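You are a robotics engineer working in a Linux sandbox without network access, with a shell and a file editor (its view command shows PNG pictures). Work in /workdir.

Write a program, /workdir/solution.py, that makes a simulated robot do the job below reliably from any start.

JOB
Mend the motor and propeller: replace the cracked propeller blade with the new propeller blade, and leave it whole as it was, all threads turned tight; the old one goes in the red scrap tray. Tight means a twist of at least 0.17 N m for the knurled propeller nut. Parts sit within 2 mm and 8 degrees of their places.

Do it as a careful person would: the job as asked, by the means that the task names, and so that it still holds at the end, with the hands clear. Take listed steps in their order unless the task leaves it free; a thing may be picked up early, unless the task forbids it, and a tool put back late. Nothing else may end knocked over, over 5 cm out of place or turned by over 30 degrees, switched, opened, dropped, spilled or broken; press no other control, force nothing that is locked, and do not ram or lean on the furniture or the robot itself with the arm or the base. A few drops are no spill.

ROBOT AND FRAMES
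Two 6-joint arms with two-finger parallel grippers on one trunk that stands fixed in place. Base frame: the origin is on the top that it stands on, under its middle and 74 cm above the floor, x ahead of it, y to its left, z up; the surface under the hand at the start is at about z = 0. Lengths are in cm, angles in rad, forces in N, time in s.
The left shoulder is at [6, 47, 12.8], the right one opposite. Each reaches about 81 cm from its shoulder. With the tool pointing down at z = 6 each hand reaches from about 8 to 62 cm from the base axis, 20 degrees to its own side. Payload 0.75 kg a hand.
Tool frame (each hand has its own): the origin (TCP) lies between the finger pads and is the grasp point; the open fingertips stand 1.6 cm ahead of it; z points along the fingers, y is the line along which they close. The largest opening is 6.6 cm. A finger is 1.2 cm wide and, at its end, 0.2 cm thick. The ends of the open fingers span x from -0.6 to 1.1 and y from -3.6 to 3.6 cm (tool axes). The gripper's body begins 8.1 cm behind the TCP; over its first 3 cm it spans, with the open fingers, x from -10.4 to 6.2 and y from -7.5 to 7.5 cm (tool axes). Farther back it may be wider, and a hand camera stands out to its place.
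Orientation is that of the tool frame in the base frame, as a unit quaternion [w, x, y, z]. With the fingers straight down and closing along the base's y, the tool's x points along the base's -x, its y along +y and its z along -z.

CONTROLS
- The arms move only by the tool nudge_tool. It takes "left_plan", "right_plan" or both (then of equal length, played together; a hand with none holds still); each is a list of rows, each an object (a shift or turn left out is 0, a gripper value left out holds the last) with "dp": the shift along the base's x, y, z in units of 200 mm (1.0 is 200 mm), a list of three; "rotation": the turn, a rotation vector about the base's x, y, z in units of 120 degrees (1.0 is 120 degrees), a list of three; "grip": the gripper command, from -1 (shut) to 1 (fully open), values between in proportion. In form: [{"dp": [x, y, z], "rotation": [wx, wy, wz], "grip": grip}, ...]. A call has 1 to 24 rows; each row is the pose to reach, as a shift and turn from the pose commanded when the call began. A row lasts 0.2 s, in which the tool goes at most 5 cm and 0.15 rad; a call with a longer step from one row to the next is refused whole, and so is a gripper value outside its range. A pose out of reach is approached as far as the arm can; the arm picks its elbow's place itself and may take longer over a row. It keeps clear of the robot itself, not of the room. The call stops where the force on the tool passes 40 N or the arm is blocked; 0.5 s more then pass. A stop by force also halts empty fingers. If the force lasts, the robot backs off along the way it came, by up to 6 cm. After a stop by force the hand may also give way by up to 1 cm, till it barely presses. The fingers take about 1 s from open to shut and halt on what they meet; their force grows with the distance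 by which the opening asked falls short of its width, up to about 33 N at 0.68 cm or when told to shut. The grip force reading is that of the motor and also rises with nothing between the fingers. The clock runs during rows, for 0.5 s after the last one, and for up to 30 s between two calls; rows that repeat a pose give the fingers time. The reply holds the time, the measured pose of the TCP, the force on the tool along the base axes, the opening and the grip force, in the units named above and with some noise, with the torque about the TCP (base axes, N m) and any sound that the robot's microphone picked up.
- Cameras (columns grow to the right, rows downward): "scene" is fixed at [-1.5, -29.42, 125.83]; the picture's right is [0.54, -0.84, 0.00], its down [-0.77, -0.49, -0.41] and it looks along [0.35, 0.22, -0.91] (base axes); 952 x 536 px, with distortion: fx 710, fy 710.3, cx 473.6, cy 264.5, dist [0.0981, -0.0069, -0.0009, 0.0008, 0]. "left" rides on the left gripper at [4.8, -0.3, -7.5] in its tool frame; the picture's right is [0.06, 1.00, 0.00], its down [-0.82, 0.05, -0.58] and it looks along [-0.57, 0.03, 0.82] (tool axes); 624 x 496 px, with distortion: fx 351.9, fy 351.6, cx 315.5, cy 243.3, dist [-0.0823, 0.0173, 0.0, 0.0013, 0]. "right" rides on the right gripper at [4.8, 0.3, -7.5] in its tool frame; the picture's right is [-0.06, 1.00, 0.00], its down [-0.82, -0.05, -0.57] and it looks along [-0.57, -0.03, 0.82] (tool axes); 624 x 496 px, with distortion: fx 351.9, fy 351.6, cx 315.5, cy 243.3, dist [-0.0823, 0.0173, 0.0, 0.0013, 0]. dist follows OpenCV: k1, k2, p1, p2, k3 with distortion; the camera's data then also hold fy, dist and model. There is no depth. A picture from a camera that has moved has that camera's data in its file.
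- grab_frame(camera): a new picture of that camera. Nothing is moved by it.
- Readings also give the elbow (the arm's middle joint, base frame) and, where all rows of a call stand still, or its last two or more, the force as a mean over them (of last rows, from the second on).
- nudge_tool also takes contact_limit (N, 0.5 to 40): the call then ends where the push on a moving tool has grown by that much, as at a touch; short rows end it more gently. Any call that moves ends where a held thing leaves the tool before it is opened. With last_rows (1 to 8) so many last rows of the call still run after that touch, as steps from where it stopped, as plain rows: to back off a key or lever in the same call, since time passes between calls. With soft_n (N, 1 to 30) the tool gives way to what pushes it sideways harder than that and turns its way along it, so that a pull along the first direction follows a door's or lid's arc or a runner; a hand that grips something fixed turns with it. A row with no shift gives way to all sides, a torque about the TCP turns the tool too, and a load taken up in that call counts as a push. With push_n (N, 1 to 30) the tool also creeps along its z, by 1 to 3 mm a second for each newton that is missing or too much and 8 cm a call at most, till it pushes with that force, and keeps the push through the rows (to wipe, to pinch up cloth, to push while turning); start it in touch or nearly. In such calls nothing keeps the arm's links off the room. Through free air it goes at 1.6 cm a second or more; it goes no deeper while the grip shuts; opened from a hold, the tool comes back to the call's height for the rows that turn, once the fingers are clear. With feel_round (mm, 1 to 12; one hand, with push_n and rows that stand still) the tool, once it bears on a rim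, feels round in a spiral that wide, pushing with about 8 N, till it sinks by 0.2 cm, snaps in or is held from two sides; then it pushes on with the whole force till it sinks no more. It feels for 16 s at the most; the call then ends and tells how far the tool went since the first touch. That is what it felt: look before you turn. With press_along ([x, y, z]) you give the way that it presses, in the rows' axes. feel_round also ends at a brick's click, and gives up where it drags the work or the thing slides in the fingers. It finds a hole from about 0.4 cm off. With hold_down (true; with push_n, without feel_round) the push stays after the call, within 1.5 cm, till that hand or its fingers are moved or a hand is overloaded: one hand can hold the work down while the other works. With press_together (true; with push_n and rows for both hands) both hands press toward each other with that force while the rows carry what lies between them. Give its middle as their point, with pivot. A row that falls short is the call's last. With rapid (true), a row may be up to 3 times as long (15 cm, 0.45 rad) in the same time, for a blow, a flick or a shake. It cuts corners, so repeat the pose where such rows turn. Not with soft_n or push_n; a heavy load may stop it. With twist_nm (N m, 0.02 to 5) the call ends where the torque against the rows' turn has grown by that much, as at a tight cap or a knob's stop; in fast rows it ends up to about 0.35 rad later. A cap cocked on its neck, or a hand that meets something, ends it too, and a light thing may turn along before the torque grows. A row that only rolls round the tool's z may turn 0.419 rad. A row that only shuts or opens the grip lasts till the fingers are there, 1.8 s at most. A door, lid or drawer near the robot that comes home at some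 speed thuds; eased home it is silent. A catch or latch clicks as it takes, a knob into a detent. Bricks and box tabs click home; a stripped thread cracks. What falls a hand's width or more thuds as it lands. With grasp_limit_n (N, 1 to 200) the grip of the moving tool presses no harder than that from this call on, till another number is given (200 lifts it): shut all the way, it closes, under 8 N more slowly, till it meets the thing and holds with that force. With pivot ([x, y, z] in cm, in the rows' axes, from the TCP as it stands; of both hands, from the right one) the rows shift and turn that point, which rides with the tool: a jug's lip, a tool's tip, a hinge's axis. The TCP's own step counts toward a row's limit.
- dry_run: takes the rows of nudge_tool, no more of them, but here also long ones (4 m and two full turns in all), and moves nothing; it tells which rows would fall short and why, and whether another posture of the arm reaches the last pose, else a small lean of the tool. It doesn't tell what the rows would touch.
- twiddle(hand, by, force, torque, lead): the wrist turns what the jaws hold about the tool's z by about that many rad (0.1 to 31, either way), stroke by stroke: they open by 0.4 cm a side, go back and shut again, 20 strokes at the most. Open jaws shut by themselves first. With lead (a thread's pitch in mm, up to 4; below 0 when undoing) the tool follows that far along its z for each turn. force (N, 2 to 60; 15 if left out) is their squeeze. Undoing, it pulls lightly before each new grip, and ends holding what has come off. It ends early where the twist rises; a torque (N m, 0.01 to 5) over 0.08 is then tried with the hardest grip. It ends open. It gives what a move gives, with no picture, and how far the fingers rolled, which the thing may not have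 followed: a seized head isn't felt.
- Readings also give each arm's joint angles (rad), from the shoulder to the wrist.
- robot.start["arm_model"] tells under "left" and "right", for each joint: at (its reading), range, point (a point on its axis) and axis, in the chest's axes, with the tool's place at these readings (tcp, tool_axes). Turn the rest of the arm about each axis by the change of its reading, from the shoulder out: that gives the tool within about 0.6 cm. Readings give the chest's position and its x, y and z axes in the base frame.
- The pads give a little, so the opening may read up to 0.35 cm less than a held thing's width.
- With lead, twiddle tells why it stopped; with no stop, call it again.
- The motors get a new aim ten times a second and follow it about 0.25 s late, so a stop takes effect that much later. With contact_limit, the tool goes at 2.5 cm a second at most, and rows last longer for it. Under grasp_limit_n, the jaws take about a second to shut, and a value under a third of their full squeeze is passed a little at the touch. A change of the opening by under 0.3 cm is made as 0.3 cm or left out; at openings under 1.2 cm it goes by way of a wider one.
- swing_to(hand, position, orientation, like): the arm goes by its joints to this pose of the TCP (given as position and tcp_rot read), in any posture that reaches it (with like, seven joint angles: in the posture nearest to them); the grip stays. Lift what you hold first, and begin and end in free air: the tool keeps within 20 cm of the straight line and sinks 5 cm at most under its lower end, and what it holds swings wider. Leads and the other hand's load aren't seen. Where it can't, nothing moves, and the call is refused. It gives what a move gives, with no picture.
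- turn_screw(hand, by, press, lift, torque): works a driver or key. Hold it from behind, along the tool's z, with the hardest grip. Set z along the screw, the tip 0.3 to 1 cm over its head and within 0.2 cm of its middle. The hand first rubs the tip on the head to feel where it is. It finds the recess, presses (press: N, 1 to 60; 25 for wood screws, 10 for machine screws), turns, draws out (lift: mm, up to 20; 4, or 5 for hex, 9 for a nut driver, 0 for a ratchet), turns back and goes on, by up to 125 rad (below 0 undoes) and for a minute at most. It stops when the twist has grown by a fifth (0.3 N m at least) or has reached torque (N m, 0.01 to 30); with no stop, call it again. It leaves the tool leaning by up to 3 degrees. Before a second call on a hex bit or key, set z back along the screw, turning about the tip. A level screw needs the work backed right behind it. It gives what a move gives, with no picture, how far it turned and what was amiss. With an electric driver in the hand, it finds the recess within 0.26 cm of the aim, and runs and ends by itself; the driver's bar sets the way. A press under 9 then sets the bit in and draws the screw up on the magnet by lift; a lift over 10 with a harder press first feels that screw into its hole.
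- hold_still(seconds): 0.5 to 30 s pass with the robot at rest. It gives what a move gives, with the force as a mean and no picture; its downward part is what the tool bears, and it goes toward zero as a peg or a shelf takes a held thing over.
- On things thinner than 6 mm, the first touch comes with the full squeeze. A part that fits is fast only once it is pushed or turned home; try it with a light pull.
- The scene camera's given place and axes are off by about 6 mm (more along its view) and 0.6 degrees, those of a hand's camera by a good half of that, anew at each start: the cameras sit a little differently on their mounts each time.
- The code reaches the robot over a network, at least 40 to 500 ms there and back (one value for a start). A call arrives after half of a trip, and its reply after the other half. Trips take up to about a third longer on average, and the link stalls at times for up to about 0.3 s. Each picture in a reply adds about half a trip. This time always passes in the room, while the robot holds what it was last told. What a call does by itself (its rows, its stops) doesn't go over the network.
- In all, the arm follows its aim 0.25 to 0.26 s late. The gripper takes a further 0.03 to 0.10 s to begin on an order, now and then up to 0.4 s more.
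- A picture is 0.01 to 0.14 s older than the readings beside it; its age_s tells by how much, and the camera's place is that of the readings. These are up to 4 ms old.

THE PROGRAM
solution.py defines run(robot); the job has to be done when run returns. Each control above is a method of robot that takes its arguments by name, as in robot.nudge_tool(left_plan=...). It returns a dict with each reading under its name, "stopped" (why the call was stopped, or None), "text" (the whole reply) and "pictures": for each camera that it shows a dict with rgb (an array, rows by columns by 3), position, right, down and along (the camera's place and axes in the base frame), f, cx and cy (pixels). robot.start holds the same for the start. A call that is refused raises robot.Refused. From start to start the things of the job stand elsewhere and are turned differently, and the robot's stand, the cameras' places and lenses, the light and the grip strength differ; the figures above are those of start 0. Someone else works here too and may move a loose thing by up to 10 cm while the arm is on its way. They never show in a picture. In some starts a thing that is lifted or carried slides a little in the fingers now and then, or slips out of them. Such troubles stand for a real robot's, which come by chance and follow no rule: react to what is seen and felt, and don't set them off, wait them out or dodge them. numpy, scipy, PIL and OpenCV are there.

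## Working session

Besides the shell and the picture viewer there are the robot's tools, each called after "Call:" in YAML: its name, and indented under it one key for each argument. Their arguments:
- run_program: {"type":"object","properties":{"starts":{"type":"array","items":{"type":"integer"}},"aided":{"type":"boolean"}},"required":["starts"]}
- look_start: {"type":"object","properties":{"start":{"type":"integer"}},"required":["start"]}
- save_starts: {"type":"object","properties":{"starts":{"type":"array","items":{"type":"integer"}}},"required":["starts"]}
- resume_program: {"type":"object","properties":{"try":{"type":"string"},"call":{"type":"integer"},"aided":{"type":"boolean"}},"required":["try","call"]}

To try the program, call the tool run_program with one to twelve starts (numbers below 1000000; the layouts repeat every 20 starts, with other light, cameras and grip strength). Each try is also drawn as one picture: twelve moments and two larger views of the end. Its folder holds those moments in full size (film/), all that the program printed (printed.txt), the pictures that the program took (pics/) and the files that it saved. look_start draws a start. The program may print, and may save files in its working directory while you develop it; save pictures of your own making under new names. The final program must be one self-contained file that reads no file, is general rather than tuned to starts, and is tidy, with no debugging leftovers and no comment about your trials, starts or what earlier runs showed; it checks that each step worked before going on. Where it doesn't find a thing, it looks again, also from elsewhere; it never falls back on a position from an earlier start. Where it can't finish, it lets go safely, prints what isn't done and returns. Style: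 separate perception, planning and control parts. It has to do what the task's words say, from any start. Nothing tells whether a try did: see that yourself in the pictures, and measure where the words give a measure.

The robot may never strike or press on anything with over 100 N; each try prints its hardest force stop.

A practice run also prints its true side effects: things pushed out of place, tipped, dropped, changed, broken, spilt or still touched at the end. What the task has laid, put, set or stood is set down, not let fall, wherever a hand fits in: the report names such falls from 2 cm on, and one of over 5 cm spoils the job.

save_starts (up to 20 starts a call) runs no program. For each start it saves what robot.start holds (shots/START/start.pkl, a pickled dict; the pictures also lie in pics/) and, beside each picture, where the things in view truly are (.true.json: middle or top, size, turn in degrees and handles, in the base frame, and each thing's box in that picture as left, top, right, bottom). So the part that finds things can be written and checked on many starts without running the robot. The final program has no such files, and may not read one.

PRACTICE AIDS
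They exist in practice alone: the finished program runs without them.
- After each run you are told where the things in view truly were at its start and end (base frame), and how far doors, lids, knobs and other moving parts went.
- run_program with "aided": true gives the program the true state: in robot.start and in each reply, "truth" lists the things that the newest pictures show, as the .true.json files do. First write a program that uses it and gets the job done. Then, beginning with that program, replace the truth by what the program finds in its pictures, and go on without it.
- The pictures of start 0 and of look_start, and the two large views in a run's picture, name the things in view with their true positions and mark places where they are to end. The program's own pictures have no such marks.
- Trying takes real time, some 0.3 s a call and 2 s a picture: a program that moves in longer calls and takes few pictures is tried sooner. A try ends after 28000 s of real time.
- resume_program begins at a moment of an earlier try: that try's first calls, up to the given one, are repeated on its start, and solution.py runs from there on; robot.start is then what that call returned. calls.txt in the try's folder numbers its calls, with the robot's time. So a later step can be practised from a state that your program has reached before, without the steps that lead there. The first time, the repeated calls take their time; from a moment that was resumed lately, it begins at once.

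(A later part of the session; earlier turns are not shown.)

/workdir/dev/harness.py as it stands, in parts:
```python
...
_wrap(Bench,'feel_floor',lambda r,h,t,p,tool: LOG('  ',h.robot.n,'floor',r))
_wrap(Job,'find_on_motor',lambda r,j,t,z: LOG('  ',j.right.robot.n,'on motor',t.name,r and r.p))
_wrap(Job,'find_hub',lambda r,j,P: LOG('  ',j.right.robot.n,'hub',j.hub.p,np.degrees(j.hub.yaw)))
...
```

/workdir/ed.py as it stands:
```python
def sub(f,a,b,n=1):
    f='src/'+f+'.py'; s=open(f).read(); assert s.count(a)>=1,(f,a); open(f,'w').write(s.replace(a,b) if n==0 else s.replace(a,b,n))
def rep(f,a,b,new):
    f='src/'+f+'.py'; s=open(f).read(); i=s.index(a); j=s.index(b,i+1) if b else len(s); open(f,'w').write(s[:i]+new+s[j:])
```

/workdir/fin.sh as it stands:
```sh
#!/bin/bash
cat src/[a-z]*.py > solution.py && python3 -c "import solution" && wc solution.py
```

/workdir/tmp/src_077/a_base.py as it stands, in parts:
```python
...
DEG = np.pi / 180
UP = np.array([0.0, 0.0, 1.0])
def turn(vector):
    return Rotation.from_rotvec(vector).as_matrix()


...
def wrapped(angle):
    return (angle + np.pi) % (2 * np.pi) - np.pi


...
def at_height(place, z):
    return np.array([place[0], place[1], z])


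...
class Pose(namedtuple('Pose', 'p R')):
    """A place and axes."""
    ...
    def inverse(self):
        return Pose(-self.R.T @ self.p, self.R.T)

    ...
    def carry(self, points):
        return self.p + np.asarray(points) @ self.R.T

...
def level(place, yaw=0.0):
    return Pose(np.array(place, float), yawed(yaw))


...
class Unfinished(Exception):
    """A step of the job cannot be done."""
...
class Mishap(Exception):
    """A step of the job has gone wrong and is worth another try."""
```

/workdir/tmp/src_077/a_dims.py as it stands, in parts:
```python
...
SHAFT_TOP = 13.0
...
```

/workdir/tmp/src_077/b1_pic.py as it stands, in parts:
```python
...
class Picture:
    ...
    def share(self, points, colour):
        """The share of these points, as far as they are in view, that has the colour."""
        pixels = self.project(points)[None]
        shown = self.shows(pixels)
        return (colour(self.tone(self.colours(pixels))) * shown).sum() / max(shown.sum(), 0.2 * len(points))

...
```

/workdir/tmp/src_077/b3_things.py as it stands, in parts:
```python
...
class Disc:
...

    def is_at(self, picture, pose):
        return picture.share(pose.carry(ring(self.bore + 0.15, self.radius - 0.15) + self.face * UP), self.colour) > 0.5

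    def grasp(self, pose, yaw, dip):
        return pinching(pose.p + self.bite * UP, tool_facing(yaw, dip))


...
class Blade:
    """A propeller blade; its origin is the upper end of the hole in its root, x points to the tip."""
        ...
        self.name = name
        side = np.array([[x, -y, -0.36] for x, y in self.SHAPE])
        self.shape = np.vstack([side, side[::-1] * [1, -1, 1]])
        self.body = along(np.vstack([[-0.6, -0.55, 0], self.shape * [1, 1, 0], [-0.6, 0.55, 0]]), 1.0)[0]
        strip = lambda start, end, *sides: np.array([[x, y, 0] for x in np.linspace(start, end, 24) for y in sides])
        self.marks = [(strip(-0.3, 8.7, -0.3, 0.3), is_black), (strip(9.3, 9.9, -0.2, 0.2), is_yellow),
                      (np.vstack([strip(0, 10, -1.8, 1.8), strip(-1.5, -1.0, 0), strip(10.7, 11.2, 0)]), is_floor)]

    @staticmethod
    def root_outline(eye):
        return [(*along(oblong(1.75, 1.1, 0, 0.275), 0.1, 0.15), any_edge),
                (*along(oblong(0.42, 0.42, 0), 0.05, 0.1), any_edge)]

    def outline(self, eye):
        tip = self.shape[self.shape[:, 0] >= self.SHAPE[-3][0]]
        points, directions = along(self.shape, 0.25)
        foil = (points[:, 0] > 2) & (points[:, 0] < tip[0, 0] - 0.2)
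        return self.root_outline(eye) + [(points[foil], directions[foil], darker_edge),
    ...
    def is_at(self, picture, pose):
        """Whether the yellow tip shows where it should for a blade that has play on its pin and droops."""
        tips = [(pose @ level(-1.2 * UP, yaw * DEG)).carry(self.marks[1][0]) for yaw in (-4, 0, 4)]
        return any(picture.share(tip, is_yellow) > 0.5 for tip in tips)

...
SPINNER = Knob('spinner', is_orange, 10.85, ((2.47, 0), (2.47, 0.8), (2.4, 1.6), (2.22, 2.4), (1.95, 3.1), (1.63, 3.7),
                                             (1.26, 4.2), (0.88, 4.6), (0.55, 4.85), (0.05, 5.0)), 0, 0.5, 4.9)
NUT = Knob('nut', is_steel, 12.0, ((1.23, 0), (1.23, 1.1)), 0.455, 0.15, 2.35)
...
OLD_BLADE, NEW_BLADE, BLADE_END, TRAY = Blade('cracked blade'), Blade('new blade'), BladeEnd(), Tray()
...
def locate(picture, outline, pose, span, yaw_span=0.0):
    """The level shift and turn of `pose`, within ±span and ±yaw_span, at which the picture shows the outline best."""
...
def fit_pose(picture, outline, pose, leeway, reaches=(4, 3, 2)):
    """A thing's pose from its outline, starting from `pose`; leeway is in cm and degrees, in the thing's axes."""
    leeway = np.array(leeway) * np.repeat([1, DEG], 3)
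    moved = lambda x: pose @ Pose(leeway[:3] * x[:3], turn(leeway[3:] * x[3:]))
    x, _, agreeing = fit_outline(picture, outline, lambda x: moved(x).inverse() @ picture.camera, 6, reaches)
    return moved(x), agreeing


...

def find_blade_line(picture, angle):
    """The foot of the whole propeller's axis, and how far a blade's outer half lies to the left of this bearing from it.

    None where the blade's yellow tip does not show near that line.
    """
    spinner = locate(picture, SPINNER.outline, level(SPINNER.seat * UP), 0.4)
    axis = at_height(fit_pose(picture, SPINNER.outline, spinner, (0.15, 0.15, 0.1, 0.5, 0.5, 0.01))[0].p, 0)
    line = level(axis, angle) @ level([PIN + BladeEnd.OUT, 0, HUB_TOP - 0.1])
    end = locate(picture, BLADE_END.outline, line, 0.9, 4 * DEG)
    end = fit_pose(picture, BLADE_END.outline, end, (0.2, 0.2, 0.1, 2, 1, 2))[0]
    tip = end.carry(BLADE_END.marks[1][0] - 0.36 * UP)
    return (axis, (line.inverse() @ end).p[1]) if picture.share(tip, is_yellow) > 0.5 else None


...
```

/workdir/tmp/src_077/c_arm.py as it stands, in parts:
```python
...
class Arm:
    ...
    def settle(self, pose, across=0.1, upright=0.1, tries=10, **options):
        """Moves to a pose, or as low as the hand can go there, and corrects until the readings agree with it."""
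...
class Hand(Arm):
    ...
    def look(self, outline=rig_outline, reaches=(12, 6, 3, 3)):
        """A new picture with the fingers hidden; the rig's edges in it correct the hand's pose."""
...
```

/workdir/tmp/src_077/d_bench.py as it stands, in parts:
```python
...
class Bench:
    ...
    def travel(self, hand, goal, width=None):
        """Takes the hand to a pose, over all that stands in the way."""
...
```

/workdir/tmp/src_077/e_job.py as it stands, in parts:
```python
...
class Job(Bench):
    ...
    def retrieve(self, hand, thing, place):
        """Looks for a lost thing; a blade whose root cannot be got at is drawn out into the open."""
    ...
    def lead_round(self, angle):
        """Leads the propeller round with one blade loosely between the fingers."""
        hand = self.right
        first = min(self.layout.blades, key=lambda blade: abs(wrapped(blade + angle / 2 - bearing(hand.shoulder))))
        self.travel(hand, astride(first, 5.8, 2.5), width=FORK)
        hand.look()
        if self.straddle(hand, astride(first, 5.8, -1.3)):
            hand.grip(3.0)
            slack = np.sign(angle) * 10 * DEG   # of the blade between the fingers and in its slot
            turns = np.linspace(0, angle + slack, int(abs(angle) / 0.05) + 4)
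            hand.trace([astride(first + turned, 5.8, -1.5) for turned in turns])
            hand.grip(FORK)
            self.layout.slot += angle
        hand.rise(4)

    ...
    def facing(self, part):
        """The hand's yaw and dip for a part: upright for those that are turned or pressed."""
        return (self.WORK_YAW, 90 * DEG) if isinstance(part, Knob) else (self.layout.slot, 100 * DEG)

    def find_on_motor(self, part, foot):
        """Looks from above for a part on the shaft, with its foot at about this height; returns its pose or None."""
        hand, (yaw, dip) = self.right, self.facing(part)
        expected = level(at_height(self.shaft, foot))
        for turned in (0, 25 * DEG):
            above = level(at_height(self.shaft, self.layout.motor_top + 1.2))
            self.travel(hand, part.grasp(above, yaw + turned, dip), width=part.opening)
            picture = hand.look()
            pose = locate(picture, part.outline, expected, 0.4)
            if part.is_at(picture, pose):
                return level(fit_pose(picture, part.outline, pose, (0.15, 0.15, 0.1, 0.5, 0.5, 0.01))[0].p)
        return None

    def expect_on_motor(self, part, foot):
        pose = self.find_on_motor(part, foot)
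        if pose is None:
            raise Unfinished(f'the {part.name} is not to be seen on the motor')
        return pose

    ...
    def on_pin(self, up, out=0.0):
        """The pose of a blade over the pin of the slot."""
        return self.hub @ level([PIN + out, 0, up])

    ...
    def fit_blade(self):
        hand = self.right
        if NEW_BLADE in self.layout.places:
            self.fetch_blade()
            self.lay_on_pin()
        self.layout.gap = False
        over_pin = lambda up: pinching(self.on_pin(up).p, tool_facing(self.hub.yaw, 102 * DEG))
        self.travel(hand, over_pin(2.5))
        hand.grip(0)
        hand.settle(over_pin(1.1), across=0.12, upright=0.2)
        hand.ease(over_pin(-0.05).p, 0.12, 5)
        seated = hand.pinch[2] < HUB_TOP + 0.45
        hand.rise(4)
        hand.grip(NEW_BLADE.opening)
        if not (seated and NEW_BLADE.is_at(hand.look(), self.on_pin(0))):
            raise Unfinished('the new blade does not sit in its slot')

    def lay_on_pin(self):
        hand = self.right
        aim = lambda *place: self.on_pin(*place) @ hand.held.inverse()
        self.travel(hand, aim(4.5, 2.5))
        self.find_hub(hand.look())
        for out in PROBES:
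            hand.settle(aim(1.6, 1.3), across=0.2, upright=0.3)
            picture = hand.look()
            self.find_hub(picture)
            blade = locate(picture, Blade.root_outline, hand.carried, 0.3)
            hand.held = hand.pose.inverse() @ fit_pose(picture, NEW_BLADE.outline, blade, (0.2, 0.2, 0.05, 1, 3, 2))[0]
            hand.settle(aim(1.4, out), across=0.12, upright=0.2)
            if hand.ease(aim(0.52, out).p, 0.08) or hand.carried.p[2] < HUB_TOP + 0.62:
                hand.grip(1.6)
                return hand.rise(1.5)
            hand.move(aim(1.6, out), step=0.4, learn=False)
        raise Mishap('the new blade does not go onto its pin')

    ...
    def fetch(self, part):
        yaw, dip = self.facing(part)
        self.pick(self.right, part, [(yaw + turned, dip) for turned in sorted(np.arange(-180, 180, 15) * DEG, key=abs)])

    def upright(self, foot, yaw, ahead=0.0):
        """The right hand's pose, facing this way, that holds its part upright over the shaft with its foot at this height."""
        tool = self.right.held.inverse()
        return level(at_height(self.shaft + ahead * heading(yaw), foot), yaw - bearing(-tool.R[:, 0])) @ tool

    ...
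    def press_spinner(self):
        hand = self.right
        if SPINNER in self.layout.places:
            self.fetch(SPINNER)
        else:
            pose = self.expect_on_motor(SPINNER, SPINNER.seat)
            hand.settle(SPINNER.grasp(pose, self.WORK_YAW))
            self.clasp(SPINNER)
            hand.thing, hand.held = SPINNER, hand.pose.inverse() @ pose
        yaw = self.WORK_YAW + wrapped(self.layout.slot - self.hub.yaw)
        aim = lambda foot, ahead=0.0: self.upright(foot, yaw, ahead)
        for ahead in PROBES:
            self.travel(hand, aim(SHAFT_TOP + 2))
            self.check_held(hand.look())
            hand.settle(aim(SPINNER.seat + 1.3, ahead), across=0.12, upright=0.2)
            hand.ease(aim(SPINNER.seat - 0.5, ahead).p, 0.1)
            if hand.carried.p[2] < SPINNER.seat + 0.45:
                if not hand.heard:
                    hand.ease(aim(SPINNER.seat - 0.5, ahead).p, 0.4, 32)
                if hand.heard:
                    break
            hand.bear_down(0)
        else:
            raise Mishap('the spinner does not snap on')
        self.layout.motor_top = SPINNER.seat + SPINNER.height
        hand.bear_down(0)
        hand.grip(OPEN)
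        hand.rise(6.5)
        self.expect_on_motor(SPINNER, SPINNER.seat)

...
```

```bash
cd /workdir; python3 - <<'E'
exec(open('ed.py').read())
rep('b3_things','''    def is_at(self, picture, pose):
        """Whether the yellow tip shows''','''    @staticmethod
    def grasp(pose, out, below''','''    def is_at(self, picture, pose):
        """Whether foil and tip show where they should for a blade that has play on its pin and droops."""
        poses = [pose @ level(-1.2 * UP, yaw * DEG) for yaw in (-4, 0, 4)]
        return any(all(picture.share(pose.carry(points), colour) > 0.5 for points, colour in self.marks[:2]) for pose in poses)

''')
sub('b3_things','''def find_blade_line(picture, angle):''','''def find_held_blade(picture, guess):
    """The pose of the new blade in the fingers, or None where it has slid too far from `guess` to be made out."""
    starts = [guess @ Pose(np.array([out, 0, 0]), turn([0, droop * DEG, 0])) for out in (-0.3, 0, 0.3) for droop in (0, 5)]
    fits = [fit_pose(picture, NEW_BLADE.outline, locate(picture, Blade.root_outline, start, 0.18), (0.2, 0.2, 0.05, 1, 3, 2))
            for start in starts]
    pose, agreeing = max(fits, key=lambda fit: fit[1].mean())
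    return pose if agreeing.mean() > 0.45 else None


def find_blade_line(picture, angle):''')
rep('e_job','''            blade = locate(picture, Blade.root_outline''','''            hand.settle(aim(1.4, out)''','''            blade = find_held_blade(picture, hand.carried)
            if blade is None:
                raise Mishap('the new blade sits askew in the fingers')
            hand.held = hand.pose.inverse() @ blade
''')
rep('e_job','''        if not (seated and NEW_BLADE.is_at(hand.look()''','''    def lay_on_pin''','''        if not NEW_BLADE.is_at(hand.look(), self.on_pin(0)):
            self.layout.gap = True
            self.retrieve(hand, NEW_BLADE, self.on_pin(0, 5).p)
            if NEW_BLADE not in self.layout.places:
                raise Unfinished('the new blade has come off its pin and is nowhere to be seen')
            raise Mishap('the new blade has come off its pin')
        if not seated:
            raise Mishap('the new blade is not down in its slot')

''')
sub('e_job','''    def find_on_motor(self, part, foot):
        """Looks from above for a part on the shaft, with its foot at about this height; returns its pose or None."""
        hand, (yaw, dip) = self.right, self.facing(part)
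        expected = level(at_height(self.shaft, foot))
        for turned in (0, 25 * DEG):
            above = level(at_height(self.shaft, self.layout.motor_top + 1.2))
            self.travel(hand, part.grasp(above, yaw + turned, dip), width=part.opening)''','''    def find_on_motor(self, part, foot, turned=0.0):
        """Looks from above for a part on the shaft, with its foot at about this height; returns its pose or None."""
        hand, (yaw, dip) = self.right, self.facing(part)
        expected = level(at_height(self.shaft, foot))
        for further in (0, 25 * DEG):
            above = level(at_height(self.shaft, self.layout.motor_top + 1.2))
            self.travel(hand, part.grasp(above, yaw + turned + further, dip), width=part.opening)''')
sub('e_job','''    def expect_on_motor(self, part, foot):
        pose = self.find_on_motor(part, foot)''','''    def expect_on_motor(self, part, foot, turned=0.0):
        pose = self.find_on_motor(part, foot, turned)''')
sub('e_job','''        hand = self.right
        if SPINNER in self.layout.places:
            self.fetch(SPINNER)''','''        hand, turned = self.right, wrapped(self.layout.slot - self.hub.yaw)
        if SPINNER in self.layout.places:
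            self.shaft = at_height(self.expect_on_motor(NUT, NUT.seat, turned).p, SHAFT_TOP)
            self.fetch(SPINNER)''')
sub('e_job','''        yaw = self.WORK_YAW + wrapped(self.layout.slot - self.hub.yaw)
        aim = lambda foot, ahead=0.0: self.upright(foot, yaw, ahead)''','''        aim = lambda foot, ahead=0.0: self.upright(foot, self.WORK_YAW + turned, ahead)''')
E
sed -i "s/_wrap(Job,'find_on_motor',lambda r,j,t,z:/_wrap(Job,'find_on_motor',lambda r,j,t,*z:/" dev/harness.py
grep -n "motor_top" src/*.py; grep -h "on motor nut" runs/07[347]*/log.txt | wc -l; for d in runs/07[347]_start*; do echo -n "$(basename $d) "; sed -n '/^\[21\]/,/^\[22\]/p' $d/log.txt | grep -E "held|on motor" | sed -E 's/.*shaft/S/; s/.*on motor spinner/->/' | tr -d '\n' | sed -E 's/ +/ /g; s/ 13\. \]/]/g' | cut -c1-150; echo; done
```

```text
src/b4_plan.py:34:        self.motor_top = SPINNER.seat + SPINNER.height
src/b4_plan.py:59:        rig = [along(oblong(10, 12, 3.2), 1.0)[0], circle(2.5, self.motor_top - 1.5, 12), [self.motor_top * UP]]
src/b4_plan.py:72:        for height in np.arange(5, self.motor_top + 5):
src/b4_plan.py:159:            pose = pinching(place - 4 * heading(yaw) + (self.motor_top + 3) * UP, tool_facing(yaw))
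src/d_bench.py:51:        for corners in rig_bodies(self.layout.blades, self.layout.motor_top):
src/e_job.py:76:        self.layout.motor_top = max(self.layout.motor_top, thing.seat + thing.height)
src/e_job.py:278:            above = level(at_height(self.shaft, self.layout.motor_top + 1.2))
src/e_job.py:314:        self.layout.motor_top = SHAFT_TOP + 0.1
src/e_job.py:598:        self.layout.motor_top = SPINNER.seat + SPINNER.height
104
073_start152 
073_start153 S [-0.01 0.02]S [-0.01 0.02]S [-0.01 0.02]S [-0.01 0.02]S [-0.01 0.02]S [-0.01 0.02]S [-0.01 0.02]-> [ 0.05 0.04 10.98]

073_start154 S [-0.11 0.09]-> [-0.07 -0.03 10.98]

073_start155 S [-0.14 0.04]-> [-0.02 0.07 11.01]

073_start156 S [-0.1 0.12]-> [-0.03 0.07 10.98]

073_start157 S [-0.07 0.1]-> [ 0.01 0.06 11.02]

073_start158 S [-0.12 0.08]-> [-0.04 -0.01 10.99]

073_start159 S [-0.08 0.07]-> [-0.05 0.06 11.01]

073_start160 S [-0.08 0.04]S [-0.08 0.04]S [-0.08 0.04]S [-0.08 0.04]S [-0.08 0.04]S [-0.08 0.04]S [-0.08 0.04]S [-0.08 0.04]S [-0.08 0.04]S [-0.08 0.04]S [-0.08 0

073_start161 S [-0.02 0.08]-> [ 0.03 0.07 11.03]

073_start162 S [-0.07 0.14]-> [-0. 0.07 11.01]

073_start163 S [-0.11 0.11]S [-0.11 0.11]S [-0.11 0.11]S [-0.11 0.11]S [-0.11 0.11]S [-0.11 0.11]S [-0.11 0.11]S [-0.11 0.11]S [-0.11 0.11]S [-0.11 0.11]S [-0.11 0

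074_start164 S [-0.1 0.16]-> [ 0. 0.07 11.02]

074_start165 S [-0.09 0.09]-> [-0.07 0.05 11.02]

074_start166 
074_start167 S [-0.11 0.1]-> [-0.08 0.04 10.98]

074_start168 S [-0.11 0.06]-> [-0.08 0.04 11.01]

074_start169 S [-0.1 0.1]-> [-0.02 0.04 11.02]

074_start170 S [-0.13 0.07]-> [-0.06 0.06 11.01]

074_start171 S [-0.1 0.07]-> [-0.05 0.06 11.03]

074_start172 S [-0.1 0.1]-> [-0.08 0.05 11. ]

074_start173 S [-0.11 0.03]-> [-0.08 -0.01 10.99]

074_start174 S [-0.09 0.13]-> [-0.02 0.06 11. ]

074_start175 S [-0.03 0.09]-> [-0. 0.07 10.99]

077_start188 S [-0.15 0.04]-> [-0.01 0.04 11.02]

077_start189 S [-0.14 0.13]-> [-0.07 0.04 11.02]

077_start190 S [-0.09 0.09]-> [-0.01 0.09 11.01]

077_start191 S [ 0.23 -0.34]S [ 0.23 -0.34]S [ 0.23 -0.34]S [ 0.23 -0.34]S [ 0.23 -0.34]S [ 0.23 -0.34]S [ 0.23 -0.34]S [ 0.23 -0.34]-> [-0.01 -0.14 11.01]

077_start192 S [-0.09 0.09]-> [-0. 0.07 10.98]

077_start193 S [-0.1 0.12]-> [-0.06 0.07 11.03]

077_start194 S [-0.1 0.1]-> [-0.02 0.06 10.99]

077_start195 
077_start196 S [-0.05 0.11]-> [-0.02 0.05 10.98]

077_start197 S [-0.16 0.04]S [-0.16 0.04]-> [-0.06 0.06 11. ]

077_start198 S [-0.13 -0.12]-> [-0.07 -0.06 11.01]

077_start199 S [-0.13 0.01]-> [-0.01 0.07 10.97]
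```

```bash
cd /workdir; python3 - <<'E'
exec(open('ed.py').read())
sub('e_job','''    def expect_on_motor(self, part, foot, turned=0.0):
        pose = self.find_on_motor(part, foot, turned)''','''    def expect_on_motor(self, part, foot):
        pose = self.find_on_motor(part, foot)''')
sub('e_job','''            self.shaft = at_height(self.expect_on_motor(NUT, NUT.seat, turned).p, SHAFT_TOP)
''','''            nut = self.find_on_motor(NUT, NUT.seat, turned)
            if nut is not None:
                self.shaft = at_height(nut.p, SHAFT_TOP)
''')
E
./fin.sh; python3 -m pyflakes solution.py 2>/dev/null; cp -r src tmp/src_078; cp solution.py tmp/solution_078.py
```

```text
 2031 11261 98178 solution.py
```

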